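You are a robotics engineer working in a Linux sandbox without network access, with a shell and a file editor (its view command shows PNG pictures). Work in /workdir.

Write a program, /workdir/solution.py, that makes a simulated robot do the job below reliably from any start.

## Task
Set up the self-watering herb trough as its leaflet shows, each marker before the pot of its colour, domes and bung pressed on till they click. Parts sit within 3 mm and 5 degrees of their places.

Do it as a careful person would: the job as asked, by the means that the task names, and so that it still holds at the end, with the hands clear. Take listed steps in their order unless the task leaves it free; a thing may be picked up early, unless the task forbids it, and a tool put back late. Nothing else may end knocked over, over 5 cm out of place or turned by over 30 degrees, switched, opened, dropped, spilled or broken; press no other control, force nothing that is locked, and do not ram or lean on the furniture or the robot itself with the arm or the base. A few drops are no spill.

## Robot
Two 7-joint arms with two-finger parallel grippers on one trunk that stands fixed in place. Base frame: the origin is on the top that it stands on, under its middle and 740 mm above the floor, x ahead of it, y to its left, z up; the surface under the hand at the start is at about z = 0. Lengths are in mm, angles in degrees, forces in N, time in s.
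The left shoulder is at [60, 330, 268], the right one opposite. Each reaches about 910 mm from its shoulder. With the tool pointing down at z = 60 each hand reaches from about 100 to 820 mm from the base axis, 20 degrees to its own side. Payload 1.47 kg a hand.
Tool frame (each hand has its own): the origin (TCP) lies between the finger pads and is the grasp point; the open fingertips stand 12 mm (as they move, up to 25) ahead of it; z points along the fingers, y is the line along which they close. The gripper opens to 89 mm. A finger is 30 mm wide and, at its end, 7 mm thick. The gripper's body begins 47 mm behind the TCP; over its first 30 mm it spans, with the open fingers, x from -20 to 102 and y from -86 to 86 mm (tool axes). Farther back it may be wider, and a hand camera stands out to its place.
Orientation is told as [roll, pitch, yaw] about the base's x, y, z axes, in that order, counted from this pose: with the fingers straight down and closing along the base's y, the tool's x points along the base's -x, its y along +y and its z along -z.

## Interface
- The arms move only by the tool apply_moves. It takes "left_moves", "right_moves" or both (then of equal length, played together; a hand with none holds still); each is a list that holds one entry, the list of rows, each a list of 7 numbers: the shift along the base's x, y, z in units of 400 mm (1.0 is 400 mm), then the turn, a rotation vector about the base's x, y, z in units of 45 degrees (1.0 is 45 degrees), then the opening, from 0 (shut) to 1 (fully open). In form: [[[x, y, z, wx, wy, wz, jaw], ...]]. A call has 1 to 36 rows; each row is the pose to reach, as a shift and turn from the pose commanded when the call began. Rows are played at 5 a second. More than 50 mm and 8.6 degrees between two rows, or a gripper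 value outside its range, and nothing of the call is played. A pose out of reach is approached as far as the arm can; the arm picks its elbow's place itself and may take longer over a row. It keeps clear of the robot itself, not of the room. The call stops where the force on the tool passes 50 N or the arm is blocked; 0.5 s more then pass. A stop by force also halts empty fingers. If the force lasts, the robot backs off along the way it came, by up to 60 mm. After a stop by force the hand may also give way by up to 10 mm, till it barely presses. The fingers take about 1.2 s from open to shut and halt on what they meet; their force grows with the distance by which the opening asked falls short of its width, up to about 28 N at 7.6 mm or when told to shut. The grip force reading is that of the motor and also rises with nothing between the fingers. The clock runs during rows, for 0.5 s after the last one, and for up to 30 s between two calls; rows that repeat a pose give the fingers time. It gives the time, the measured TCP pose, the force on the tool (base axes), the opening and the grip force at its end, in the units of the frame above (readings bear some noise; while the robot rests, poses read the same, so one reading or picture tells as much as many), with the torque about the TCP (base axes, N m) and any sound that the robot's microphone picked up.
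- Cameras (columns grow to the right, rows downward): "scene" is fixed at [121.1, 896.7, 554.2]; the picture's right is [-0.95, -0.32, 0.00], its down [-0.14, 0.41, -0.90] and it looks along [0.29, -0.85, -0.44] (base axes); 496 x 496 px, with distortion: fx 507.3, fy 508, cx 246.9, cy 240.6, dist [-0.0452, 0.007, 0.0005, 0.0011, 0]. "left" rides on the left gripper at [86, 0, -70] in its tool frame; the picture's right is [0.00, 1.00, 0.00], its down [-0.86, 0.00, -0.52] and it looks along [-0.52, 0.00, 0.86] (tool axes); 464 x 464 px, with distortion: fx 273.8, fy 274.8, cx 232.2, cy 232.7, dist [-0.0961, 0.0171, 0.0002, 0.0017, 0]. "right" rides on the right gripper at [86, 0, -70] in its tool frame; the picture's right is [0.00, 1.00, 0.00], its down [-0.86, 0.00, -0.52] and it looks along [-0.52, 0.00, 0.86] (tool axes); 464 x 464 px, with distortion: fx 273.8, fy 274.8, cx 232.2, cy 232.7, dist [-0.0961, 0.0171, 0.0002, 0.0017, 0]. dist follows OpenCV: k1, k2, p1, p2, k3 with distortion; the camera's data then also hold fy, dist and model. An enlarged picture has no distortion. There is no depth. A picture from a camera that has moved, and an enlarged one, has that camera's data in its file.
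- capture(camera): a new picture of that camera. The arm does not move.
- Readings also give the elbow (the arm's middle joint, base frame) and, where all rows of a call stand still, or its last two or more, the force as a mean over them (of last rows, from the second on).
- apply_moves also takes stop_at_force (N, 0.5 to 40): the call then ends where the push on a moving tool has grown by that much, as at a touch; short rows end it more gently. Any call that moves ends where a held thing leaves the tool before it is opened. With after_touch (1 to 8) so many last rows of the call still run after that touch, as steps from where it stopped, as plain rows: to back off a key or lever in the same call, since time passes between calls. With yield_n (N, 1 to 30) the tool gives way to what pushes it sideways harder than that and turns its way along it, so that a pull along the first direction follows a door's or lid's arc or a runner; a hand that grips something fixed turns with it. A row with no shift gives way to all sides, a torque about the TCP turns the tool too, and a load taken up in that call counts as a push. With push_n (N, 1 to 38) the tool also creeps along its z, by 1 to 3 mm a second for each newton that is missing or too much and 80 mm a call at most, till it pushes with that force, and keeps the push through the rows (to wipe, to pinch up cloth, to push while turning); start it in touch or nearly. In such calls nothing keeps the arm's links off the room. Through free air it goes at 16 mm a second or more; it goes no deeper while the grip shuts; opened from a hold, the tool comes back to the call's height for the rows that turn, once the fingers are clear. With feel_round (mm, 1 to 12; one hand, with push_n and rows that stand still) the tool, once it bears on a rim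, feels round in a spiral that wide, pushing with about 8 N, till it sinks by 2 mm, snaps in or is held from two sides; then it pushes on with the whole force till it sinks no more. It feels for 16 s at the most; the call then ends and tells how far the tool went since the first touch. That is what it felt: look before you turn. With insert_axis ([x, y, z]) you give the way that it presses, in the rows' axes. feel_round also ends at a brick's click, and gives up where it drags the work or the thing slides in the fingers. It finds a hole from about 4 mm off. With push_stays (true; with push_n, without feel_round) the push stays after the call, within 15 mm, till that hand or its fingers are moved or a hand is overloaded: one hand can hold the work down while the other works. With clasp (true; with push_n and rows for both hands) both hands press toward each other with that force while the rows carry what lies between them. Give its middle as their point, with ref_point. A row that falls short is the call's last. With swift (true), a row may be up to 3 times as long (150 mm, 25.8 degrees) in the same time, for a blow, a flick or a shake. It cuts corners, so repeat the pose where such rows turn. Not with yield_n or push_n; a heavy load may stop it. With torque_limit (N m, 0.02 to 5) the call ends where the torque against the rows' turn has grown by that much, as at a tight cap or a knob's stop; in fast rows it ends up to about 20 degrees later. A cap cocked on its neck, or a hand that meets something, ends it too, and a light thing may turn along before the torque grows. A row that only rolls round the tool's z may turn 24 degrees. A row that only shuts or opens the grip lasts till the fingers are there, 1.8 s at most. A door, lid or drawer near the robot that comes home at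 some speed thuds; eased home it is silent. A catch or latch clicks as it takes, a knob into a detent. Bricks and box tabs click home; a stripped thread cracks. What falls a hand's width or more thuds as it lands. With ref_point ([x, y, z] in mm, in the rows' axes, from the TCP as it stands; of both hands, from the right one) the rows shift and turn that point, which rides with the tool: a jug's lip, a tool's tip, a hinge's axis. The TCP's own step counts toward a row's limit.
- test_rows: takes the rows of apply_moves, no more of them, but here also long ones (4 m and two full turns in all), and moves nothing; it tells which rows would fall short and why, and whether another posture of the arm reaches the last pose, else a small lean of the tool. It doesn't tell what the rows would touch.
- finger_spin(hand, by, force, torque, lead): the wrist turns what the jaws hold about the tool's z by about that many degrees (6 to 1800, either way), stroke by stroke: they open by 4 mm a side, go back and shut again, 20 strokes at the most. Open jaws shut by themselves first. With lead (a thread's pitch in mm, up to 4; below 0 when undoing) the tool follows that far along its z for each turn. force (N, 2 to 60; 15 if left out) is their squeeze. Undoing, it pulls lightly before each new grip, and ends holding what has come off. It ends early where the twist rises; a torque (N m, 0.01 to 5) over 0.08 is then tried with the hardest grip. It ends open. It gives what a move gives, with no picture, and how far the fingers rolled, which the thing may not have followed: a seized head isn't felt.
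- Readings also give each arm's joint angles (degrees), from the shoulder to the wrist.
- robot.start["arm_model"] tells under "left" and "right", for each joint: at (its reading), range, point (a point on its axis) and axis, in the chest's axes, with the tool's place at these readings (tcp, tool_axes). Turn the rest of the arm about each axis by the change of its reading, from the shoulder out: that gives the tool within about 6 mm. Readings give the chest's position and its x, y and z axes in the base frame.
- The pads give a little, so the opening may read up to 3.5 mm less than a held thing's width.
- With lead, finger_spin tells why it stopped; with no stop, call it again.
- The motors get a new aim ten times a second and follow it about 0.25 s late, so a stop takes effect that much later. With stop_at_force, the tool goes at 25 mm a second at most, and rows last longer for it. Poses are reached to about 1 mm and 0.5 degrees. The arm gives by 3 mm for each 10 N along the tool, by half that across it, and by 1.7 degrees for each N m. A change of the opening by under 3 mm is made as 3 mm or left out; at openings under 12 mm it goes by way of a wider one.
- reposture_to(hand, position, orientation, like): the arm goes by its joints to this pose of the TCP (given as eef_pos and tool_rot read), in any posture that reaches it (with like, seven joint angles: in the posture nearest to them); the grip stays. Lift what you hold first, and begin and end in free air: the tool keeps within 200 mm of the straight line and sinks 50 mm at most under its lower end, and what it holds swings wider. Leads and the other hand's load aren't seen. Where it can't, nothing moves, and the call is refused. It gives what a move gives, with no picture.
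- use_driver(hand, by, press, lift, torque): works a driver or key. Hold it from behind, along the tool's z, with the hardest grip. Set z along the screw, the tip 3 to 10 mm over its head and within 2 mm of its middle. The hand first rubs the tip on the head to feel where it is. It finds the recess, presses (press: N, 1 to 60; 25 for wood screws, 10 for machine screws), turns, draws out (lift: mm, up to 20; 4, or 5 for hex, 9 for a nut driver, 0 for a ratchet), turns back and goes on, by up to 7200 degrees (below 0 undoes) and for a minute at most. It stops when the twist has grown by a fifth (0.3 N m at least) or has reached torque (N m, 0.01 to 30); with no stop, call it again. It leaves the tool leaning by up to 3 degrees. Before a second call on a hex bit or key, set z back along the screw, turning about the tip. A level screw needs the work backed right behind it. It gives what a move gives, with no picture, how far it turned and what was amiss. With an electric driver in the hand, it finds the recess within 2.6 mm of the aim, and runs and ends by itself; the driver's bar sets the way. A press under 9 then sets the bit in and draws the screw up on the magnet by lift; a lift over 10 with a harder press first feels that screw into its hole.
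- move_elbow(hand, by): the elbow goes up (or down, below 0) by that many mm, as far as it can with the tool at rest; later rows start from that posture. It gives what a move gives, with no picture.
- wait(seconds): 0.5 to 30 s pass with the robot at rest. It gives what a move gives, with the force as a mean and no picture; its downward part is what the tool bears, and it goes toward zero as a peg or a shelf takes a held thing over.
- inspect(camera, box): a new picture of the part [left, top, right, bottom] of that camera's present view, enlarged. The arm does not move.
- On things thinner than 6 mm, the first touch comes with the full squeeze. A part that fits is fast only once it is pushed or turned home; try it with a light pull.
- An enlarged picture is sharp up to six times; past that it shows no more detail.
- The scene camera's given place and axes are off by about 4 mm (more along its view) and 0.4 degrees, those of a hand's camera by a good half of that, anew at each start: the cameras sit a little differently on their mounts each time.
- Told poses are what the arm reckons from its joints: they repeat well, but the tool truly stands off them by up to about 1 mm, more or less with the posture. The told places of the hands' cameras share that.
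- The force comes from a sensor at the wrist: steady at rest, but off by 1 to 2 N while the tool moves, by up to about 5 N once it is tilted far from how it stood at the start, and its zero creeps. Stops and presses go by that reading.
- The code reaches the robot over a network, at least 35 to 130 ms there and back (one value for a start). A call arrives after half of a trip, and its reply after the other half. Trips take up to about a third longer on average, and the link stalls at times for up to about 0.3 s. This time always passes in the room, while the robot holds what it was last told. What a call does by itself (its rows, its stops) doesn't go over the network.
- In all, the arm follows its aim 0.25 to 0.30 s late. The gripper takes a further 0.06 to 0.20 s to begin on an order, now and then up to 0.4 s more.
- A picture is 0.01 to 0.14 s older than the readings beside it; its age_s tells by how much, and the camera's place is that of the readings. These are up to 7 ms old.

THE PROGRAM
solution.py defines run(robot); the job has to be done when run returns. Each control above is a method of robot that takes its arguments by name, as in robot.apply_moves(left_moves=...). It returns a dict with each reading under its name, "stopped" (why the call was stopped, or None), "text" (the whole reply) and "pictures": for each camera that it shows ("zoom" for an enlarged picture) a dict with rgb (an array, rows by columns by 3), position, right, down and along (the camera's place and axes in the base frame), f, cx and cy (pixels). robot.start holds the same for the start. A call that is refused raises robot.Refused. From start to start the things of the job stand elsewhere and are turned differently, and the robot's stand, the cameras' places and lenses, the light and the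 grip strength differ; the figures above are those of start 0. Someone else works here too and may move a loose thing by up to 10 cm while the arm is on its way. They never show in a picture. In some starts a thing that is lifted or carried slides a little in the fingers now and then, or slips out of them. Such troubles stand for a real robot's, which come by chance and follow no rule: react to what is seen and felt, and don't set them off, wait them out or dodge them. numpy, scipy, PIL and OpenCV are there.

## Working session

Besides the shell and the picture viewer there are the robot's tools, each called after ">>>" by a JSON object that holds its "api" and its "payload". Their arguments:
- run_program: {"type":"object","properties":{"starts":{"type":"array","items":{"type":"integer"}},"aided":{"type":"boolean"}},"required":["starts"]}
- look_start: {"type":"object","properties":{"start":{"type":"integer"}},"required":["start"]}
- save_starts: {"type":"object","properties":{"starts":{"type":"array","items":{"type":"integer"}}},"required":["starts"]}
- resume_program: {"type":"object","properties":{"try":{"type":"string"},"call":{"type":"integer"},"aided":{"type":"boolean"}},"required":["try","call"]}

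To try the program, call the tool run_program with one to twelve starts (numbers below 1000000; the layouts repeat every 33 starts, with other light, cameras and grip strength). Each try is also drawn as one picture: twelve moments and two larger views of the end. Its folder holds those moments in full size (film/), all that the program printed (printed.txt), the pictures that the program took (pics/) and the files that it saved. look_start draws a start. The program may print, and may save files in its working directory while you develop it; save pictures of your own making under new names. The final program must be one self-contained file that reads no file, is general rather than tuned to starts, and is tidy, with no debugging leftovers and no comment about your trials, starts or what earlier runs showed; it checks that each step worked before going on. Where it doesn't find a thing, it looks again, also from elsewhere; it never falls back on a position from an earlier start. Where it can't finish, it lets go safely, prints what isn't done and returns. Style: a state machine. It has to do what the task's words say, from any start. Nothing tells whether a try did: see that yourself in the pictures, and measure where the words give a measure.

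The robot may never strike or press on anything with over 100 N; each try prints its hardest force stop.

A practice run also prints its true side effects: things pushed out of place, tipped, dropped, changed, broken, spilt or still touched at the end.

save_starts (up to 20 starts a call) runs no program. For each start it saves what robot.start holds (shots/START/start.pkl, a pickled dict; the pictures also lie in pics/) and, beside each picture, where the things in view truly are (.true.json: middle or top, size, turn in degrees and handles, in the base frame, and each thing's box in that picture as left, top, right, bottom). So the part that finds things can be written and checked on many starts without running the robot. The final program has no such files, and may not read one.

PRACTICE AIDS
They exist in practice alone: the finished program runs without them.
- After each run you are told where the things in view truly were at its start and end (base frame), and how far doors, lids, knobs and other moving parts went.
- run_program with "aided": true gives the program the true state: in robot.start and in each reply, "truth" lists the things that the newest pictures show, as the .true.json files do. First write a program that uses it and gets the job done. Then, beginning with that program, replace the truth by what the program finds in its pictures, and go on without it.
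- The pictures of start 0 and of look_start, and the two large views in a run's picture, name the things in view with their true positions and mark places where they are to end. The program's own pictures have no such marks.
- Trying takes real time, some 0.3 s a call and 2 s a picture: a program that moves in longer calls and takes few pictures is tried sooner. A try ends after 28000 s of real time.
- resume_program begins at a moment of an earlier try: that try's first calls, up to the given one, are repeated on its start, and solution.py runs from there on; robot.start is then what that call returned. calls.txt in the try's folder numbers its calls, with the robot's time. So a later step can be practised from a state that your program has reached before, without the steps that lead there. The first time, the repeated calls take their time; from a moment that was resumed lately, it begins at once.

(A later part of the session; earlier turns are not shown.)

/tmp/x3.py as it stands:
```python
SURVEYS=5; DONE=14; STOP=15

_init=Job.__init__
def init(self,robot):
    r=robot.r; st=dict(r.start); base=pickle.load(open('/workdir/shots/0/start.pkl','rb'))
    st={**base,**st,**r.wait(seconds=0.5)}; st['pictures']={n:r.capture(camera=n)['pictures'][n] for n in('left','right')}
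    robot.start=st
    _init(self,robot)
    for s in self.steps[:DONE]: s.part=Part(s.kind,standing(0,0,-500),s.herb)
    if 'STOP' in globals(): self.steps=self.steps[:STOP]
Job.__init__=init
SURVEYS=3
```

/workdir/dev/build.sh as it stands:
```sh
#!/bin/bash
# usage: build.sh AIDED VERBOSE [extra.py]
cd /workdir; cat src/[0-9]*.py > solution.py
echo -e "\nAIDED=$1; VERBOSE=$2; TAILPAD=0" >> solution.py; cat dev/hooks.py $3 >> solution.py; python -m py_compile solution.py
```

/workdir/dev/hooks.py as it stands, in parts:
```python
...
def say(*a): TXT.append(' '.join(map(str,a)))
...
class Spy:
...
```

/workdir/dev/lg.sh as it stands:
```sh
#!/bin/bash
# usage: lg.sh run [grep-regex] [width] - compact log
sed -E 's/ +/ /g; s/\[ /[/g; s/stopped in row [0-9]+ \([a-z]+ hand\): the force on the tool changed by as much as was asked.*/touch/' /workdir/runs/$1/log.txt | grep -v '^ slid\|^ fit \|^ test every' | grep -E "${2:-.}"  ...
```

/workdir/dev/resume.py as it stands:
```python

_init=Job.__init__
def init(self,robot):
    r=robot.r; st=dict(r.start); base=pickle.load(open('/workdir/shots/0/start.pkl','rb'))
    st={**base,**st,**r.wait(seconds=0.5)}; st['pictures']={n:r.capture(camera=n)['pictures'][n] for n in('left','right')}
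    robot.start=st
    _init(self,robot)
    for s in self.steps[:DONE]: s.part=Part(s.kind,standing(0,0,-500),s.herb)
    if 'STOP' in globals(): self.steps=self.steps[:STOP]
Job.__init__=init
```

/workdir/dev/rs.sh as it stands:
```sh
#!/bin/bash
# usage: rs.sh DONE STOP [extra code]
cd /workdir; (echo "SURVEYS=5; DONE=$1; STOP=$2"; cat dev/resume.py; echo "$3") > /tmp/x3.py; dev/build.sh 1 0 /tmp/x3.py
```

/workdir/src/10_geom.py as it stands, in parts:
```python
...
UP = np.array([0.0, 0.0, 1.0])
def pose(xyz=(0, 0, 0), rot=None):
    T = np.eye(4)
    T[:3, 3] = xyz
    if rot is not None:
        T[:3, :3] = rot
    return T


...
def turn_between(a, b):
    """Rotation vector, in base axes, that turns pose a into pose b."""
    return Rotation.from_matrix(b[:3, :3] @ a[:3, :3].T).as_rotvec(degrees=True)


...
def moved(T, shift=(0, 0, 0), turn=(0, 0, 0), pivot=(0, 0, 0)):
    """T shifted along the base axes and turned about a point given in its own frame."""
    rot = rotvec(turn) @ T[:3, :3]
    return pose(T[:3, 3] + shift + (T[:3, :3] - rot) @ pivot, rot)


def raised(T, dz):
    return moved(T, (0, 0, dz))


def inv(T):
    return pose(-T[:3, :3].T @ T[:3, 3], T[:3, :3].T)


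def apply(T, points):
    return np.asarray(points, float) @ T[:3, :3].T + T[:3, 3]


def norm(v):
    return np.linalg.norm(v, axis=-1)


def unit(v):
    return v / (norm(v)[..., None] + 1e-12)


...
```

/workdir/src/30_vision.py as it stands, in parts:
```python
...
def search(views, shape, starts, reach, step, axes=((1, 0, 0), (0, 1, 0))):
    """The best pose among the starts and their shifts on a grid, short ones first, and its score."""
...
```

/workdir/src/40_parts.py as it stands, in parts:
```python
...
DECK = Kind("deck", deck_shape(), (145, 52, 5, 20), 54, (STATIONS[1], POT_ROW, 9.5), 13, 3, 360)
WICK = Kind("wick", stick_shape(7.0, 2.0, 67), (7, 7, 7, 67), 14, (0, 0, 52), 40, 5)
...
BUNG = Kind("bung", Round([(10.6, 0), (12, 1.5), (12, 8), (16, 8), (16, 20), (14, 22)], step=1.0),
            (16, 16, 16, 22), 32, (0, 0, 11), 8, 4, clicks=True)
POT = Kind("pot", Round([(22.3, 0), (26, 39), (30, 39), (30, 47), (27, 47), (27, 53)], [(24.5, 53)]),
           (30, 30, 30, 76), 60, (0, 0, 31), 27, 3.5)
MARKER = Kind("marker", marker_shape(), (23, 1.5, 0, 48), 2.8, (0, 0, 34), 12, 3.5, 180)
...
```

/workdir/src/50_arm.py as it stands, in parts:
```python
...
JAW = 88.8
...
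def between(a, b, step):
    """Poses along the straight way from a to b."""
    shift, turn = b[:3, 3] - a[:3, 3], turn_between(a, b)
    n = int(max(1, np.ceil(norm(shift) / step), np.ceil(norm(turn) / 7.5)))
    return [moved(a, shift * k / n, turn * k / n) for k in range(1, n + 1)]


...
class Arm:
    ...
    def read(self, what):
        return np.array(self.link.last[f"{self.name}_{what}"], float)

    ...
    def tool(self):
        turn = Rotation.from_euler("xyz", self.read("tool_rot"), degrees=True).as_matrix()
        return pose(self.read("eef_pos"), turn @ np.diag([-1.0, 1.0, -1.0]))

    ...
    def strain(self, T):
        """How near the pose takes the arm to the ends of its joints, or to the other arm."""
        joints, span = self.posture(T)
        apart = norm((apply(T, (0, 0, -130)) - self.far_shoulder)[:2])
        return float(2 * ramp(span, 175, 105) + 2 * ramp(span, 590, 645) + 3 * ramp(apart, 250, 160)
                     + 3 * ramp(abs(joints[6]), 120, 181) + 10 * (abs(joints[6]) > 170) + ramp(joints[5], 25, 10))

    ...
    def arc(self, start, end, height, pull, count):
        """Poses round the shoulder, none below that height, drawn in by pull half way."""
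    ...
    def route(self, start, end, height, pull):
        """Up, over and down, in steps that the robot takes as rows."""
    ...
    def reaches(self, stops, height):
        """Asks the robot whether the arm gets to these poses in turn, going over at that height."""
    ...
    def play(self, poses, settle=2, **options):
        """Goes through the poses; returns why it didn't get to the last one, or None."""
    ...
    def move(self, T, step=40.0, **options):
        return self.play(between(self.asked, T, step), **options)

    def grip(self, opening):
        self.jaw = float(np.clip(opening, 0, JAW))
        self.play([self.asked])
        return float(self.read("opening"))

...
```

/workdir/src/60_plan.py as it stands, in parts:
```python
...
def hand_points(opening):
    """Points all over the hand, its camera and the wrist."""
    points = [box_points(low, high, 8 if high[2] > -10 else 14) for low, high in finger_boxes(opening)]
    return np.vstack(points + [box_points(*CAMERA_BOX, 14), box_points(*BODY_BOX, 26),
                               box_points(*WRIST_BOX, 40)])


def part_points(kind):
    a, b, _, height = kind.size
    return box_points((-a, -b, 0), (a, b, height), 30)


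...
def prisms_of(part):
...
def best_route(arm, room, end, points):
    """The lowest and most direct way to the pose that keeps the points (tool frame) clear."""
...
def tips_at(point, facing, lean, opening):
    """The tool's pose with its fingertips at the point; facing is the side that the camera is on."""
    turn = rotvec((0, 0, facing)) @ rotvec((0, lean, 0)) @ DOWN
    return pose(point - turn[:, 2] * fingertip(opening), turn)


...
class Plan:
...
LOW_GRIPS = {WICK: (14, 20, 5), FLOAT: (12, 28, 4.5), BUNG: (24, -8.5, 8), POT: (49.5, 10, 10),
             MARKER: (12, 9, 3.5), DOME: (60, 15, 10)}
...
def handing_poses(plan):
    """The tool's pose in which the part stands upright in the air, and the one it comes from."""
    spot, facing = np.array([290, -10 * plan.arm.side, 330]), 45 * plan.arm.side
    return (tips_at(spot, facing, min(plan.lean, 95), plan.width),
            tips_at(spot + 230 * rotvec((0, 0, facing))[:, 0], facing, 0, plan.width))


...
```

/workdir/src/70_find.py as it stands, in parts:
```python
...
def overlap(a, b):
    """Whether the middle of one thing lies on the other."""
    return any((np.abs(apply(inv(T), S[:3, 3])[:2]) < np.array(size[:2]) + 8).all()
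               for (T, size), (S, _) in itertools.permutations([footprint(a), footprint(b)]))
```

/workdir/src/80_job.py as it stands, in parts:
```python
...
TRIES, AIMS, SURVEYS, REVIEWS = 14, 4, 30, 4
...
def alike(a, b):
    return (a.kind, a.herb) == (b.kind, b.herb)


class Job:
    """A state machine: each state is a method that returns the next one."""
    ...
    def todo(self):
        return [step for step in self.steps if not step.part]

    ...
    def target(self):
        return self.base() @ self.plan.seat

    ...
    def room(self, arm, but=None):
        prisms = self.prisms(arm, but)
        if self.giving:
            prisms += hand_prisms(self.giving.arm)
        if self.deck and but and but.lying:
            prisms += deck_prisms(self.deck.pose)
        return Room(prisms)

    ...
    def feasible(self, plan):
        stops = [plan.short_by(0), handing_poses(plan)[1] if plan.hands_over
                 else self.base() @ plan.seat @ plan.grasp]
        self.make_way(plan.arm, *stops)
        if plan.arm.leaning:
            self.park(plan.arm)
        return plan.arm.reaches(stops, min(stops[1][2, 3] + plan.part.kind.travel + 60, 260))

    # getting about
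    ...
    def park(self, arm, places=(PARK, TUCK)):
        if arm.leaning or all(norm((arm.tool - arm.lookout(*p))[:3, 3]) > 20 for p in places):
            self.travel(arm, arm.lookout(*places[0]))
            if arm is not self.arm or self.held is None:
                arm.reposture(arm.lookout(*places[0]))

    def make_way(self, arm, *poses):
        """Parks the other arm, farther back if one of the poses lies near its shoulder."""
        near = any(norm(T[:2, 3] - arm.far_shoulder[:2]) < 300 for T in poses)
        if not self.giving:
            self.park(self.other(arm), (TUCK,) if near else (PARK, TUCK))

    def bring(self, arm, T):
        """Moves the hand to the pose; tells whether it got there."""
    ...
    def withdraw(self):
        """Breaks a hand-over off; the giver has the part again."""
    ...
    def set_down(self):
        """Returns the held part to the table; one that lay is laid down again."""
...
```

View /tmp/a.png

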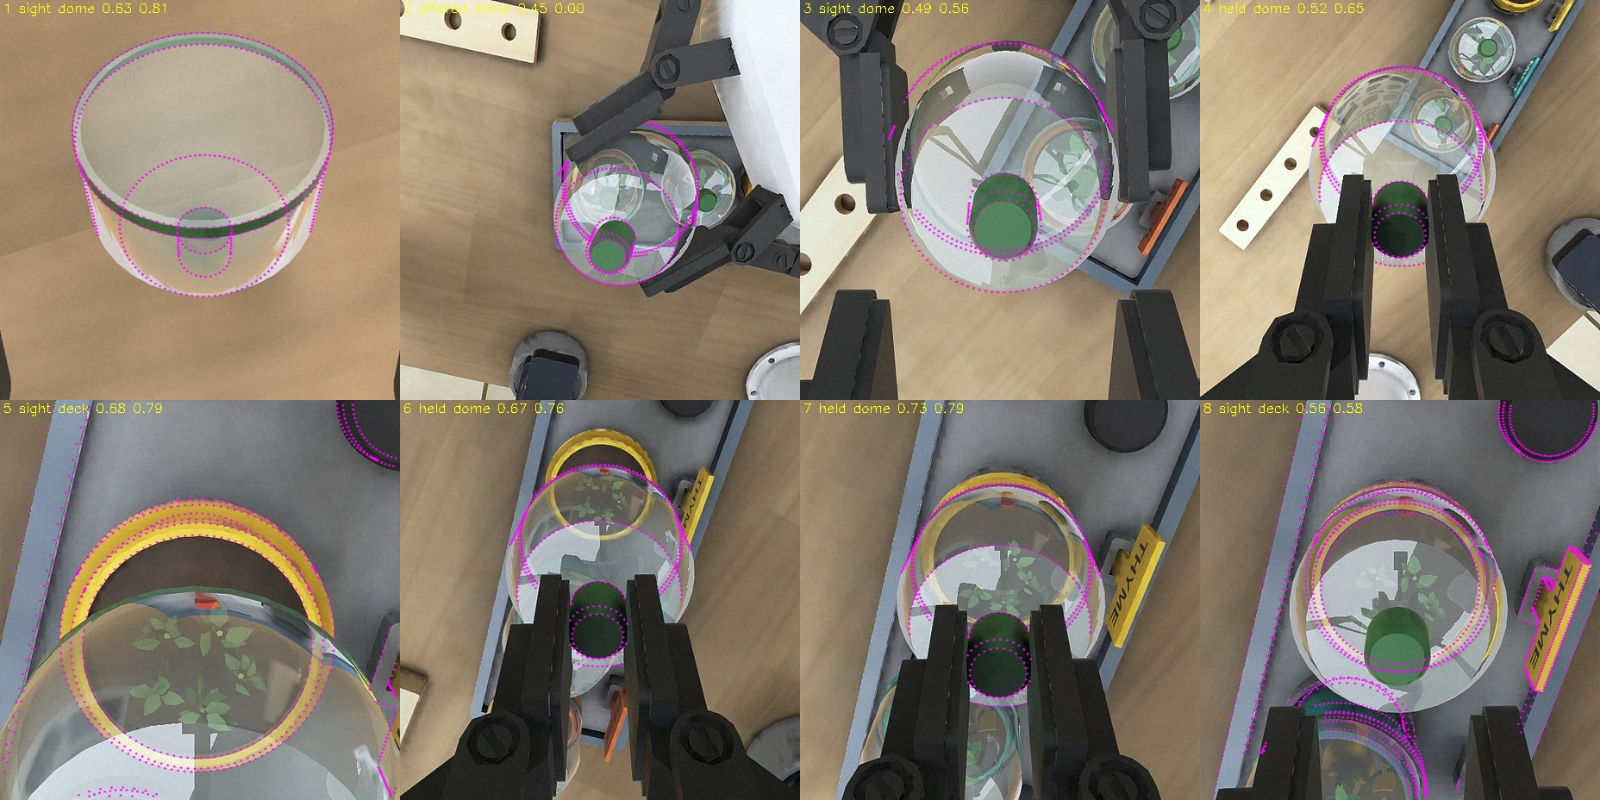

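```bash
cd /workdir; cat > /tmp/p1.py <<'E'
def run(robot):
    job=JOB[0]=Job(Spy(robot)); out=[]
    for arm in job.arms: job.park(arm)
    giver,arm=job.arms
    for kind,lean in ((BUNG,90),(POT,90),(MARKER,90),(WICK,90),(BUNG,80)):
        w,h,d=LOW_GRIPS[kind]; G=tips_at(UP*h,0,lean,w)@pose(UP*d)
        plan=Plan(0,giver,None,G,w,lean,None); T,ready=handing_poses(plan)
        job.giving=None; job.park(arm); giver.jaw=w
        if kind is BUNG and lean==90: job.bring(giver,ready)
        giver.move(T,25); job.giving=plan
        P=giver.tool@inv(G); arm.jaw=kind.width+16
        print(kind.name,lean)
        arm.play(arm.route(arm.asked,raised(P@tips_at(np.array(kind.hold,float),-45,0,kind.width),130),450,0))
        for l in (0,10,20,-12):
            row=''
            for f in range(-180,180,30):
                R=P@tips_at(np.array(kind.hold)+UP*12*abs(np.sin(np.radians(l))),f,l,kind.width)
                if arm.strain(R)>50: row+='    .'; continue
                way=[*arm.arc(arm.asked,raised(R,110),0,0,6),raised(R,40),R]
                rows=np.array([arm.row(T) for T in way])
                for before,turn in zip(rows[:,3:6],rows[1:,3:6]): turn[:]=min(turn,turn-8*unit(turn),key=lambda x:norm(x-before))
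                t=robot.test_rows(right_moves=[rows.tolist()])['text']; m=re.search(r'row (\d+): the arm would meet.*short by ([\d.]+)',t)
                row+=f"{'ok' if 'fall short' not in t else (m.group(1)+':'+m.group(2)[:-2]) if m else '?':>5}"
            print(f"{l:4}",row)
E
dev/rs.sh 14 15 "$(cat /tmp/p1.py)"
```

```text
(no output)
```

>>> {"api": "resume_program", "payload": {"try": "025_start128", "call": 438, "aided": true}}

```text
start 128: the program ran to its end; ended at 846 s after 264 calls; force stops 0; side effects: none; picture: runs/032_start128/film.png
truly, at the start (base frame, mm): stoneware trough middle [272.0, -106.0, 27.0], turned -76.0 degrees; trough deck middle [455.0, -168.0, 10.0], turned -98.0 degrees; wick stick middle [341.0, 263.0, 39.0], turned -85.0 degrees; basil seedling pot middle [346.0, 377.0, 38.0], turned 165.0 degrees; basil marker middle [288.0, -555.0, 29.0], turned -86.0 degrees; wick stick middle [345.0, 213.0, 39.0], turned -85.0 degrees; mint seedling pot middle [183.0, 256.0, 38.0], turned 15.0 degrees; mint marker middle [278.0, -396.0, 29.0], turned -86.0 degrees; wick stick middle [349.0, 163.0, 39.0], turned -85.0 degrees; thyme seedling pot middle [478.0, 89.0, 38.0], turned -116.0 degrees; thyme marker middle [283.0, -476.0, 29.0], turned -86.0 degrees; level float middle [353.0, 113.0, 48.0], turned -85.0 degrees; seedling dome middle [424.0, -426.0, 32.0], turned 12.0 degrees; seedling dome middle [459.0, -583.0, 32.0], turned 108.0 degrees; filler bung middle [528.0, -487.0, 11.0], turned -76.0 degrees; herb trough leaflet middle [648.0, -123.0, 133.0], turned -91.0 degrees
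truly, at the end (base frame, mm): stoneware trough middle [272.0, -106.0, 27.0], turned -76.0 degrees; trough deck middle [273.0, -107.0, 50.0], turned -76.0 degrees; basil seedling pot middle [263.0, -4.0, 86.0], turned 85.0 degrees; basil marker middle [210.0, -18.0, 72.0], turned 104.0 degrees; mint seedling pot middle [281.0, -79.0, 86.0], turned -16.0 degrees; mint marker middle [228.0, -93.0, 72.0], turned 104.0 degrees; thyme seedling pot middle [300.0, -157.0, 86.0], turned -162.0 degrees; thyme marker middle [247.0, -169.0, 72.0], turned 104.0 degrees; level float middle [327.0, -215.0, 51.0], turned -116.0 degrees; seedling dome middle [516.0, -395.0, 26.0], turned 106.0 degrees; seedling dome middle [281.0, -79.0, 128.0], turned 58.0 degrees; seedling dome middle [263.0, -4.0, 128.0], turned -162.0 degrees; filler bung middle [281.0, -224.0, 51.0], turned -48.0 degrees; wick block middle [347.0, 188.0, 11.0], turned -85.0 degrees; herb trough leaflet middle [648.0, -123.0, 133.0], turned -91.0 degrees
bung 90
   0    ok   ok   ok   ok   ok   ok   ok   ok   ok   ok   ok   ok
  10    ok   ok   ok   ok   ok   ok   ok   ok   ok   ok   ok   ok
  20    ok   ok   ok   ok   ok   ok   ok   ok   ok   ok   ok   ok
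 -12    ok   ok   ok   ok   ok   ok   ok   ok   ok   ok   ok   ok
pot 90
   0    ok   ok   ok   ok   ok   ok   ok   ok   ok   ok   ok   ok
  10    ok   ok   ok   ok   ok   ok   ok   ok   ok   ok   ok   ok
  20    ok   ok   ok   ok   ok   ok   ok   ok   ok   ok   ok   ok
 -12    ok   ok   ok   ok   ok   ok   ok   ok   ok   ok   ok   ok
marker 90
   0    ok   ok   ok   ok   ok   ok   ok   ok   ok   ok   ok   ok
  10    ok   ok   ok   ok   ok   ok   ok   ok   ok   ok   ok   ok
  20    ok   ok   ok   ok   ok   ok   ok   ok   ok   ok   ok   ok
 -12    ok   ok   ok   ok   ok   ok   ok   ok   ok   ok   ok   ok
wick 90
   0    ok   ok   ok   ok   ok   ok   ok   ok   ok   ok   ok   ok
  10    ok   ok   ok   ok   ok   ok   ok   ok   ok   ok   ok   ok
  20    ok   ok   ok   ok   ok   ok   ok   ok   ok   ok   ok   ok
 -12    ok   ok   ok   ok   ok   ok   ok   ok   ok   ok   ok   ok
bung 80
   0    ok   ok   ok   ok   ok   ok   ok   ok   ok   ok   ok   ok
  10    ok   ok   ok   ok   ok   ok   ok   ok   ok   ok   ok   ok
  20    ok   ok   ok   ok   ok   ok   ok   ok   ok   ok   ok   ok
 -12    ok   ok   ok   ok   ok   ok   ok   ok   ok   ok   ok   ok
```

```bash
cd /workdir; python - <<'E'
p='src/80_job.py'; s=open(p).read()
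def rep(a,b,n=1):
    global s
    assert s.count(a)==n,(a,s.count(a)); s=s.replace(a,b)
rep('''        return plan.arm.reaches(stops, min(stops[1][2, 3] + plan.part.kind.travel + 60, 260))
''','''        height = min(stops[1][2, 3] + plan.part.kind.travel + 60, 260)
        return plan.arm.reaches(stops[:1] if self.giving else stops, height)
''')
open(p,'w').write(s)
E
cat > dev/slip.py <<'E'

# dev only: lets go of parts on the way, to exercise the recovery. CHANCE: kind name -> probability
rng=np.random.default_rng(); DROPPED=set(); TRIES=7
_carry,_finish=Job.carry,Job.finish
def carry(self):
    arm,kind=self.arm,self.part.kind
    if id(self.step) in DROPPED: return _carry(self)
    DROPPED.add(id(self.step))
    if rng.random()>CHANCE.get(kind.name,0): return _carry(self)
    T=raised(self.target()@inv(self.held),kind.travel+55); self.make_way(arm,T)
    way=best_route(arm,self.room(arm),T,np.vstack([hand_points(arm.jaw),apply(self.held,part_points(kind))]))
    f=rng.uniform(*FRAC); k=min(int(len(way)*f),len(way)-1)
    tip=moved(way[k],turn=np.r_[rng.normal(0,1,2),0]*(5 if kind is not DECK else 2))
    arm.play(way[:k+1]+between(way[k],tip,30),settle=0)
    SUM.append(f'DROP{f:.1f}'); say('   DROP at',(arm.tool@self.held)[:3,3]); jaw=arm.jaw
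    arm.jaw=min(JAW,self.plan.width+25); arm.play([moved(T_,turn=turn_between(way[k],tip)) for T_ in way[k+1:k+2]] or [arm.asked]); arm.grip(jaw)
    return self.check_grip
def finish(self):
    if self.todo() and self.step is not None and not self.step.part and self.step.kind is not DECK:
        if self.giving: self.withdraw()
        if self.held is not None: self.set_down()
        SUM.append('FAILED'); say('   FAILED',self.step); self.steps.remove(self.step)
        for p in [p for p in self.loose if alike(p,self.step) and (p.fallen or overlap(p,self.trough))]: self.loose.remove(p); self.fixtures+=prisms_of(p)
        self.step=self.steps[0]; self.surveys=0
        return self.choose
    return _finish(self)
Job.carry,Job.finish=carry,finish
E
(echo "CHANCE=dict(deck=.5,wick=.4,float=.7,bung=.9,pot=.4,marker=.4,dome=.4); FRAC=(0.05,1)"; cat dev/slip.py) > /tmp/x4.py; dev/build.sh 1 0 /tmp/x4.py
```

```text
(no output)
```

>>> {"api": "run_program", "payload": {"starts": [32,0,1,3,8,10], "aided": true}}

```text
start 32: the program ran to its end; ended at 4510 s after 1794 calls; force stops 7, the hardest at 78 N; side effects: ht dome0 on the floor; picture: runs/033_start32/film.png
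truly, at the start (base frame, mm): stoneware trough middle [339.0, -170.0, 27.0], turned -92.0 degrees; trough deck middle [480.0, -175.0, 10.0], turned -90.0 degrees; wick stick middle [149.0, 86.0, 39.0], turned -104.0 degrees; basil seedling pot middle [353.0, 138.0, 38.0], turned 38.0 degrees; basil marker middle [285.0, -623.0, 29.0], turned -92.0 degrees; wick stick middle [137.0, 37.0, 39.0], turned -104.0 degrees; mint seedling pot middle [331.0, 304.0, 38.0], turned -136.0 degrees; mint marker middle [292.0, -463.0, 29.0], turned -92.0 degrees; wick stick middle [125.0, -11.0, 39.0], turned -104.0 degrees; thyme seedling pot middle [514.0, 115.0, 38.0], turned -99.0 degrees; thyme marker middle [288.0, -543.0, 29.0], turned -92.0 degrees; seedling dome middle [199.0, -202.0, 32.0], turned 121.0 degrees; seedling dome middle [566.0, -563.0, 32.0], turned 13.0 degrees; seedling dome middle [170.0, -421.0, 32.0], turned -69.0 degrees; filler bung middle [366.0, -363.0, 11.0], turned 86.0 degrees; herb trough leaflet middle [653.0, -151.0, 133.0], turned -90.0 degrees
truly, at the end (base frame, mm): stoneware trough middle [341.0, -173.0, 27.0], turned -93.0 degrees; trough deck middle [341.0, -174.0, 50.0], turned -93.0 degrees; basil seedling pot middle [360.0, -73.0, 86.0], turned 21.0 degrees; basil marker middle [306.0, -70.0, 72.0], turned 86.0 degrees; wick stick middle [179.0, 18.0, 7.0], turned 26.0 degrees; mint seedling pot middle [357.0, -151.0, 86.0], turned 51.0 degrees; mint marker middle [302.0, -148.0, 72.0], turned 87.0 degrees; wick stick middle [490.0, -41.0, 7.0], turned -172.0 degrees; thyme seedling pot middle [353.0, -228.0, 86.0], turned -71.0 degrees; thyme marker middle [299.0, -226.0, 72.0], turned 87.0 degrees; level float middle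 [362.0, -293.0, 51.0], turned -169.0 degrees; seedling dome middle [360.0, -73.0, 128.0], turned 17.0 degrees; seedling dome middle [357.0, -151.0, 128.0], turned 2.0 degrees; filler bung middle [314.0, -289.0, 51.0], turned -8.0 degrees; label block middle [289.0, -543.0, 9.0], turned -93.0 degrees
 recover>choose |wi |wi DROP0.1 carry>check_grip check_grip>recover LYING( stick,[223, 65, 7],90) study- recover>survey |wi locate>survey |wi locate>survey incomplete incomplete survey>hunt study+ choose>survey incomplete incomplete survey>hunt study+ choose>survey incomplete incomplete survey>hunt study+ choose>survey incomplete incomplete survey>hunt study+ choose>survey incomplete incomplete survey>hunt study+ choose>finish FAILED finish>choose choose>survey incomplete incomplete survey>hunt study+ choose>survey incomplete incomplete survey>hunt study+ choose>survey incomplete incomplete survey>hunt study+ choose>survey incomplete incomplete survey>hunt study+ choose>survey incomplete incomplete survey>hunt study+ choose>survey incomplete incomplete survey>hunt study+ choose>survey incomplete incomplete survey>hunt study+ choose>finish FAILED finish>choose |fl |bu DROP0.4 carry>check_grip check_grip>recover study- recover>survey |bu |bpo |mpo DROP0.1 carry>check_grip check_grip>recover LYING( stick,[179, 18, 7],90) LYING(ng pot,[269, 62, 29],79) study- recover>survey |mpo locate>survey incomplete incomplete survey>hunt study+ |mpo lift>offer |mpo |tpo |bma |mma |tma |do DROP0.6 carry>check_grip check_grip>recover study+ recover>choose |do |do DROP0.5 carry>check_grip check_grip>recover LYING(g dome,[1906, -1181, -709],90) study- recover>survey incomplete incomplete survey>hunt [stopped in row 16 (left hand): the force on the tool passed ] [stopped in row 4 (left hand): the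 force on the tool passed i] [stopped in row 8 (left hand): the force on the tool passed i] [stopped in row 5 (left hand): the force on the tool passed i] study- [stopped in row 5 (left hand): the force on the tool passed i] [fell short] [fell short] [stopped in row 5 (right hand): the force on the tool passed ] study- study- study- |do choose>survey incomplete incomplete survey>hunt study- study- study- study- choose>survey incomplete incomplete survey>hunt [fell short] [fell short] [fell short] [fell short] [fell short] [fell short] study- study- study- study+ |do(c8) lift>offer |do locate>survey survey>withdraw withdraw>check_grip check_grip>offer |do locate>survey survey>withdraw withdraw>check_grip check_grip>offer |do locate>survey survey>withdraw withdraw>check_grip check_grip>offer |do locate>survey survey>withdraw withdraw>check_grip check_grip>put_back put_back>choose choose>finish FAILED finish>choose lean5/6 lean6/6 review>choose |bma(c14) lean2/2 leans [2, 0, 0] real 5653

start 0: the simulator could not run this start; take another

start 1: the simulator could not run this start; take another

start 3: the simulator could not run this start; take another

start 8: the simulator could not run this start; take another

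start 10: the simulator could not run this start; take another
```

```bash
cd /workdir; ls runs | tail -8; for d in runs/033_*; do echo $d; ls $d | grep -v '^ov_' | tr '\n' ' '; echo; ls $d | grep -c '^ov_'; tail -2 $d/calls.txt 2>/dev/null; done; free -m; df -h /workdir | tail -1; du -sh runs; head -c 1800 runs/033_start32/printed.txt
```

```text
031_start128
032_start128
033_start0
033_start1
033_start10
033_start3
033_start32
033_start8
runs/033_start0
pics printed.txt solution.py 
34
runs/033_start1
pics printed.txt solution.py 
40
runs/033_start10
pics printed.txt solution.py 
52
runs/033_start3
pics printed.txt solution.py 
39
runs/033_start32
calls.txt film film.png log.pkl log.txt moves.pkl pics printed.txt solution.py 
187
1793 4508.8 s apply_moves
1794 4510.0 s reposture_to
runs/033_start8
pics printed.txt solution.py 
50
               total        used        free      shared  buff/cache   available
Mem:            3984         293        3756          13         119        3691
Swap:              0           0           0
/dev/vda        252G  7.8G   74G  10% /
6.3G	runs
The herb trough is set up.
|de DROP0.4 carry>check_grip check_grip>recover study+ recover>choose |de feel |wi DROP0.7 carry>check_grip check_grip>recover LYING( stick,[490, -41, 7],90) study+ recover>choose |wi |wi DROP0.1 carry>check_grip check_grip>recover LYING( stick,[223, 65, 7],90) study- recover>survey |wi locate>survey |wi locate>survey incomplete incomplete survey>hunt study+ choose>survey incomplete incomplete survey>hunt study+ choose>survey incomplete incomplete survey>hunt study+ choose>survey incomplete incomplete survey>hunt study+ choose>survey incomplete incomplete survey>hunt study+ choose>finish FAILED finish>choose choose>survey incomplete incomplete survey>hunt study+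 choose>survey incomplete incomplete survey>hunt study+ choose>survey incomplete incomplete survey>hunt study+ choose>survey incomplete incomplete survey>hunt study+ choose>survey incomplete incomplete survey>hunt study+ choose>survey incomplete incomplete survey>hunt study+ choose>survey incomplete incomplete survey>hunt study+ choose>finish FAILED finish>choose |fl |bu DROP0.4 carry>check_grip check_grip>recover study- recover>survey |bu |bpo |mpo DROP0.1 carry>check_grip check_grip>recover LYING( stick,[179, 18, 7],90) LYING(ng pot,[269, 62, 29],79) study- recover>survey |mpo locate>survey incomplete incomplete survey>hunt study+ |mpo lift>offer |mpo |tpo |bma |mma |tma |do DROP0.6 carry>check_grip check_grip>recover study+ recover>choose |do |do DROP0.5 carry>check_grip check_grip>recover LYING(g dome,[1906, -1181, -709],90) study- recover>survey incomplete incomplete survey>hunt [stopped in row 16 (left hand): the force on the tool passed ] [stopped in row 4 (left hand): the force on the tool passed i] [stopped in row 8 (left hand): the force on the tool passed i] [stopped in row 5
```

```bash
cd /workdir; dev/lg.sh 033_start32 '^==|>>>|DROP|study|LYING|FAILED|test|passed|fell' 190 | head -90
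```

```text
== deck t=60.5 left cost 1.54 w 54 lean 0 polar [648. -48. -117.] [560. -58. -108.] q [-43. -14. -1. 103. -0. 90. 0.]
 DROP at [392.6 -176.4 92.9]
 >>> carry -> check_grip t=88.2
 >>> check_grip -> recover t=89.4
 study deck #3 near [352.1 -172.2 114.2] -> [388.3 -174. 63. ] TRUE err [0.3 0. -0. ] tilt 0.1/0 tilt 0
 >>> recover -> choose t=118.4
== deck t=118.4 right cost 1.13 w 54 lean 0 polar [387. 28. -13.] [346. 32. -19.] q [18. -30. 12. 135. 6. 74. -97.]
== wick t=177.7 right cost 0.50 w 14 lean 0 polar [325. 79. -4.] [394. 41. 1.] q [-1. -30. 24. 135. 12. 73. 4.]
 DROP at [321.7 -59.3 98.7]
 >>> carry -> check_grip t=198.9
 >>> check_grip -> recover t=200.2
 LYING wick stick [490.0, -41.0, 7.0] 90
 study wick #12 near [357. -76.8 136.5] -> [390.9 -63.8 46.8] TRUE err [-99.1 -22.8 39.8] tilt 89.4/90 tilt 89
 >>> recover -> choose t=218.7
== wick t=241.2 left cost 0.60 w 14 lean 0 polar [260. -70. -5.] [501. -53. 50.] q [-47. -14. 2. 103. 0. 90. -1.]
== wick t=279.2 right cost 0.51 w 14 lean 0 polar [375. 78. -3.] [345. 31. -4.] q [-43. -14. -1. 103. -0. 91. 0.]
 DROP at [161. 20.4 79.5]
 >>> carry -> check_grip t=298.6
 >>> check_grip -> recover t=299.8
 LYING wick stick [223.0, 65.0, 7.0] 90
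 study wick #23 near [200.1 5. 115.8] ->
 >>> recover -> survey t=330.8
== wick t=379.5 right cost 0.60 w 14 lean 0 polar [512. 32. -2.] [346. 31. -4.] q [-26. -34. 0. 119. 0. 95. -1.]
 >>> locate -> survey t=393.1
== wick t=444.8 right cost 0.61 w 14 lean 0 polar [531. 36. -6.] [346. 31. -4.] q [-42. -14. -2. 103. -0. 91. 0.]
 >>> locate -> survey t=451.4
 >>> survey -> hunt t=539.5
 study wick #28 near [488. -15.2 38.5] -> [490.7 -40.8 7.1] TRUE err [0.7 0.2 0.1] tilt 89.9/90 tilt 90
 >>> choose -> survey t=606.3
 >>> survey -> hunt t=715.2
 study wick #29 near [490.7 -40.8 7.1] -> [490.7 -41.1 7. ] TRUE err [0.7 -0.1 0. ] tilt 89.9/90 tilt 90
 >>> choose -> survey t=753.0
 >>> survey -> hunt t=867.9
 study wick #30 near [490.7 -41.1 7. ] -> [490.7 -41. 7. ] TRUE err [0.7 -0. -0. ] tilt 90.0/90 tilt 90
 >>> choose -> survey t=906.3
 >>> survey -> hunt t=1019.4
 study wick #31 near [490.7 -41. 7. ] -> [490.6 -41. 7. ] TRUE err [0.6 -0. 0. ] tilt 89.9/90 tilt 90
 >>> choose -> survey t=1057.0
 >>> survey -> hunt t=1170.2
 study wick #32 near [490.6 -41. 7. ] -> [490.6 -40.9 7. ] TRUE err [0.6 0.1 -0. ] tilt 90.0/90 tilt 90
 >>> choose -> finish t=1207.3
 FAILED wick
 >>> finish -> choose t=1207.3
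 >>> choose -> survey t=1207.3
 >>> survey -> hunt t=1318.4
 study wick #33 near [490.6 -41. 7. ] -> [490.6 -41.1 7. ] TRUE err [0.6 -0.1 0. ] tilt 90.0/90 tilt 90
 >>> choose -> survey t=1356.1
 >>> survey -> hunt t=1470.6
 study wick #34 near [490.6 -41.1 7. ] -> [490.5 -41. 7. ] TRUE err [0.5 0. 0. ] tilt 89.9/90 tilt 90
 >>> choose -> survey t=1510.2
 >>> survey -> hunt t=1623.8
 study wick #35 near [490.5 -41. 7. ] -> [490.6 -41. 7. ] TRUE err [0.6 -0. 0. ] tilt 90.0/90 tilt 90
 >>> choose -> survey t=1661.4
 >>> survey -> hunt t=1774.5
 study wick #36 near [490.6 -41. 7. ] -> [490.7 -40.9 7. ] TRUE err [0.7 0.1 -0. ] tilt 90.0/90 tilt 90
 >>> choose -> survey t=1812.3
 >>> survey -> hunt t=1924.7
 study wick #37 near [490.7 -40.9 7. ] -> [490.6 -41. 7. ] TRUE err [0.6 -0. 0. ] tilt 89.9/90 tilt 90
 >>> choose -> survey t=1961.9
 >>> survey -> hunt t=2075.5
 study wick #38 near [490.6 -41. 7. ] -> [490.6 -41. 7. ] TRUE err [0.6 -0. 0. ] tilt 89.9/90 tilt 90
 >>> choose -> survey t=2113.5
 >>> survey -> hunt t=2228.6
 study wick #39 near [490.6 -41. 7. ] -> [490.7 -40.9 7.1] TRUE err [0.7 0.1 0.1] tilt 89.8/90 tilt 90
 >>> choose -> finish t=2266.8
 FAILED wick
 >>> finish -> choose t=2266.8
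== float t=2290.1 right cost 0.39 w 12 lean 0 polar [275. 79. -4.] [303. 7. 5.] q [-44. -14. -1. 103. -0. 91. 0.]
== bung t=2323.9 right cost 1.87 w 32 lean 0 polar [307. -6. -84.] [256. 9. -12.] q [-16. -31. 23. 155. 14. 55. -16.]
 DROP at [350.2 -327.6 139.5]
 >>> carry -> check_grip t=2348.6
 >>> check_grip -> recover t=2350.0
 study bung #50 near [345.9 -323.5 150.2] ->
 >>> recover -> survey t=2368.6
== bung t=2427.2 right cost 1.91 w 32 lean 0 polar [229. -7. -83.] [257. 9. -13.] q [-43. -14. -1. 103. -0. 90. 0.]
== basil pot t=2481.3 left cost 0.57 w 60 lean 0 polar [350. -33. 3.] [502. -53. 5.] q [-43. -14. -2. 103. -0. 90. 0.]
== mint pot t=2521.9 left cost 0.56 w 60 lean 0 polar [273. -5. 5.] [565. -58. -5.] q [-45. -14. -0. 103. 0. 90. -0.]
 DROP at [330.8 305.5 139.9]
 >>> carry -> check_grip t=2543.4
 >>> check_grip -> recover t=2544.9
 LYING wick stick [179.0, 18.0, 7.0] 90
 LYING mint seedling pot [269.0, 62.0, 29.0] 79
 study pot #67 near [331. 304.6 213.3] ->
 >>> recover -> survey t=2567.0
== mint pot t=2619.6 right cost 0.53 w 60 lean 0 polar [432. 60. -0.] [346. 31. 26.] q [-27. -34. 1. 120. 0. 95. -1.]
 >>> locate -> survey t=2632.7
 >>> survey -> hunt t=2732.9
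 study pot #70 near [273.3 45.6 38. ] -> [269.1 63. 29.2] TRUE err [0.1 1. 0.2] tilt 78.9/79 tilt 79
== mint pot t=2780.8 left cost 0.16 w 49.5 lean 80 polar [355. -56. -54.] RAISE q [-42. -14. -3. 103. -1. 91. 1.]
 >>> lift -> offer t=2803.8
```

```bash
cd /workdir; dev/lg.sh 033_start32 '^==|>>>|DROP|study|LYING|FAILED|test|passed|fell|offered' 210 | tail -n +91 | cut -c1-210 | head -80; python - <<'E'
import cv2,numpy as np
ims=[cv2.resize(cv2.imread(f'/workdir/runs/033_start32/ov_{n:03d}.jpg'),(1080,360)) for n in (12,23,28)]
cv2.imwrite('/tmp/a.png',np.vstack(ims))
E
```

```text
 offered pot #72 at [297.3 -2.4 322.8] d [-0.1 0.5 1. ] [-0.8 1.2 6. ] sc 0.79 sh 0.00 TRUE err [0. 0.1 1.8] tilt 1.3/1
== mint pot t=2831.3 right cost 1.58 w 60 lean -12 polar [402. 54. -15.] [342. 31. 26.] q [9. -12. 34. 84. 7. 106. -61.]
== thyme pot t=2877.1 right cost 0.66 w 60 lean 0 polar [635. 44. -14.] [310. 19. 38.] q [6. -31. 23. 157. 26. 43. -48.]
== basil marker t=2910.9 right cost 1.63 w 2.8 lean 0 polar [369. -52. -40.] [359. 46. 41.] q [-4. -30. 22. 153. 14. 55. -49.]
== mint marker t=2958.7 right cost 1.68 w 2.8 lean 0 polar [267. -30. -63.] [304. 37. 50.] q [-42. -14. -3. 103. -0. 91. 1.]
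== thyme marker t=2996.2 right cost 1.75 w 2.8 lean 0 polar [312. -43. -50.] [261. 24. 63.] q [22. -30. 14. 154. 9. 56. -58.]
== dome t=3040.9 right cost 0.64 w 16 lean 0 polar [556. -25. -5.] [396. 41. 2.] q [23. -40. 1. 160. 1. 60. -64.]
 DROP at [522.1 -246.7 174.2]
 >>> carry -> check_grip t=3068.2
 >>> check_grip -> recover t=3069.7
 study dome #104 near [503.7 -213.1 205.9] -> [512. -191.9 31.5] TRUE err [0. 0.1 -0.5] tilt 0.1/0 tilt 0
 >>> recover -> choose t=3090.1
== dome t=3090.1 right cost 0.60 w 16 lean 0 polar [473. 17. 40.] [396. 41. 2.] q [4. 5. 9. 127. -1. 48. -96.]
== dome t=3158.9 right cost 0.62 w 16 lean 10 polar [193. 43. 2.] [351. 31. -4.] q [19. -16. 20. 130. 6. 65. -10.]
 DROP at [233.9 -189. 209.2]
 >>> carry -> check_grip t=3182.1
 >>> check_grip -> recover t=3183.6
 LYING seedling dome [1906.0, -1181.0, -709.0] 90
 study dome #114 near [273. -172.1 240.3] ->
 >>> recover -> survey t=3204.6
 >>> survey -> hunt t=3332.1
 l 3350.8 n16 err [-12. -24.6 8.8] [0. -0.5 1.5] F [-0.7 0.2 -1.7] op 0.0 0.0 stops so far: 1, the hardest at 75 N stopped in row 16 (left hand): the force on the tool passed its limit at 75 N (the readings are
 l 3352.6 n3 err [2.9 -21.5 7.1] [2.3 -3.5 -0. ] F [-0.6 0.3 -1.4] op 0.0 0.0 stops so far: 2, the hardest at 75 N stopped in row 4 (left hand): the force on the tool passed its limit at 54 N (the readings are 
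 l 3361.0 n16 err [-6.3 -22.6 4.5] [0.9 3.9 -70.9] F [0.6 -0.5 -0.7] op 0.0 0.0 stops so far: 3, the hardest at 75 N stopped in row 8 (left hand): the force on the tool passed its limit at 73 N (the readings ar
 l 3363.5 n12 err [-0.6 -43.2 7.9] [-0. 4.7 -59.5] F [0.4 -0.8 -1.2] op 0.0 0.0 stops so far: 4, the hardest at 75 N stopped in row 5 (left hand): the force on the tool passed its limit at 72 N (the readings ar
 study dome #115 near [744. 446. 31.5] ->
 l 3386.0 n16 err [345.1 -204.3 -230.6] [4.4 8.4 -12.4] F [-10.8 -12.3 -1. ] op 0.0 0.0 stops so far: 5, the hardest at 75 N stopped in row 5 (left hand): the force on the tool passed its limit at 66 N (the rea
 r 3405.4 n4 err [3.1 -1. 36. ] [0.2 -0.8 0.4] F [1.1 0.1 2.7] op 0.0 0.1 stops so far: 7, the hardest at 78 N stopped in row 5 (right hand): the force on the tool passed its limit at 78 N (the readings are fro
 study dome #116 near [687. -367. 31.5] ->
 study dome #117 near [174. 23. 31.5] ->
 study dome #118 near [-45. -787. 31.5] ->
== dome t=3506.7 right cost 1.31 w 16 lean 10 polar [148. -40. -5.] [351. 31. -4.] q [-83. 7. -23. 125. 4. 48. -100.]
 >>> choose -> survey t=3569.2
 >>> survey -> hunt t=3665.3
 study dome #126 near [744. -502. 31.5] ->
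 study dome #127 near [-45. 395. 31.5] ->
 study dome #128 near [-45. -670. 31.5] ->
 study dome #129 near [-45. -247. 31.5] ->
 >>> choose -> survey t=3839.5
 >>> survey -> hunt t=3960.9
 study dome #130 near [99. 434. 31.5] ->
 study dome #131 near [624. 455. 31.5] ->
 study dome #132 near [750. 212. 31.5] ->
 study dome #133 near [336. -43. 31.5] -> [357.2 -67.3 66.3] TRUE err [-3.8 6.7 -61.7] tilt 160.2/0 tilt 160
== dome t=4154.3 left cost 7.64 w 60 lean 110 polar [495. -53. -33.] RAISE q [-42. -14. -3. 103. -1. 91. 1.]
 >>> lift -> offer t=4177.3
 LYING basil seedling pot [297.0, 1.0, 325.0] 146
 LYING seedling dome [318.0, 12.0, 290.0] 146
 offered dome #135 at [299. 3.1 316.9] d [-0.4 3.5 2.3] [-0.3 -0.5 8.8] sc 0.33 sh 0.00 TRUE err [-24.2 -15.4 57.2] tilt 15.5/146
== dome t=4201.1 right cost 0.47 w 16 lean 0 polar [390. 55. 1.] [309. 19. -7.] q [14. -17. 28. 92. 8. 102. -62.]
 >>> locate -> survey t=4207.4
 >>> survey -> withdraw t=4207.4
 >>> withdraw -> check_grip t=4220.2
 >>> check_grip -> offer t=4221.7
 offered dome #138 at [299.6 3.1 315.7] d [-0.6 3.2 0.7] [0.2 0.1 6. ] sc 0.34 sh 0.00 TRUE err [-23.6 -15.4 56.1] tilt 15.4/146
== dome t=4241.6 right cost 0.47 w 16 lean 0 polar [390. 54. -2.] [309. 19. -7.] q [13. -16. 29. 92. 8. 103. -62.]
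 >>> locate -> survey t=4248.0
 >>> survey -> withdraw t=4248.0
 >>> withdraw -> check_grip t=4260.8
 >>> check_grip -> offer t=4262.3
 offered dome #141 at [299.4 2.8 317. ] d [-0.6 3.3 2.6] [-0.3 -0.4 8.9] sc 0.32 sh 0.00 TRUE err [-23.6 -14.7 57.4] tilt 15.1/146
== dome t=4282.2 right cost 0.47 w 16 lean 0 polar [390. 54. 1.] [309. 19. -7.] q [14. -17. 28. 92. 8. 103. -62.]
 >>> locate -> survey t=4288.6
 >>> survey -> withdraw t=4288.6
 >>> withdraw -> check_grip t=4301.5
 >>> check_grip -> offer t=4303.0
 offered dome #144 at [300.1 4.5 314.6] d [0.2 3.9 0. ] [-0.9 -0.6 2.7] sc 0.32 sh 0.00 TRUE err [-23.5 -14.1 55.1] tilt 14.7/146
== dome t=4323.0 right cost 0.47 w 16 lean 0 polar [393. 55. -5.] [309. 19. -7.] q [14. -16. 29. 92. 8. 103. -62.]
 >>> locate -> survey t=4329.5
 >>> survey -> withdraw t=4329.5
 >>> withdraw -> check_grip t=4342.2
 >>> check_grip -> put_back t=4343.7
 >>> put_back -> choose t=4363.6
 >>> choose -> finish t=4363.6
 FAILED dome
 >>> finish -> choose t=4363.6
 >>> review -> choose t=4425.9
== basil marker t=4433.2 right cost 14.18 w 46 lean 15 polar [357. 47. 130.] [354. 47. 130.] q [-44. -13. -1. 103. -0. 91. 0.]
```

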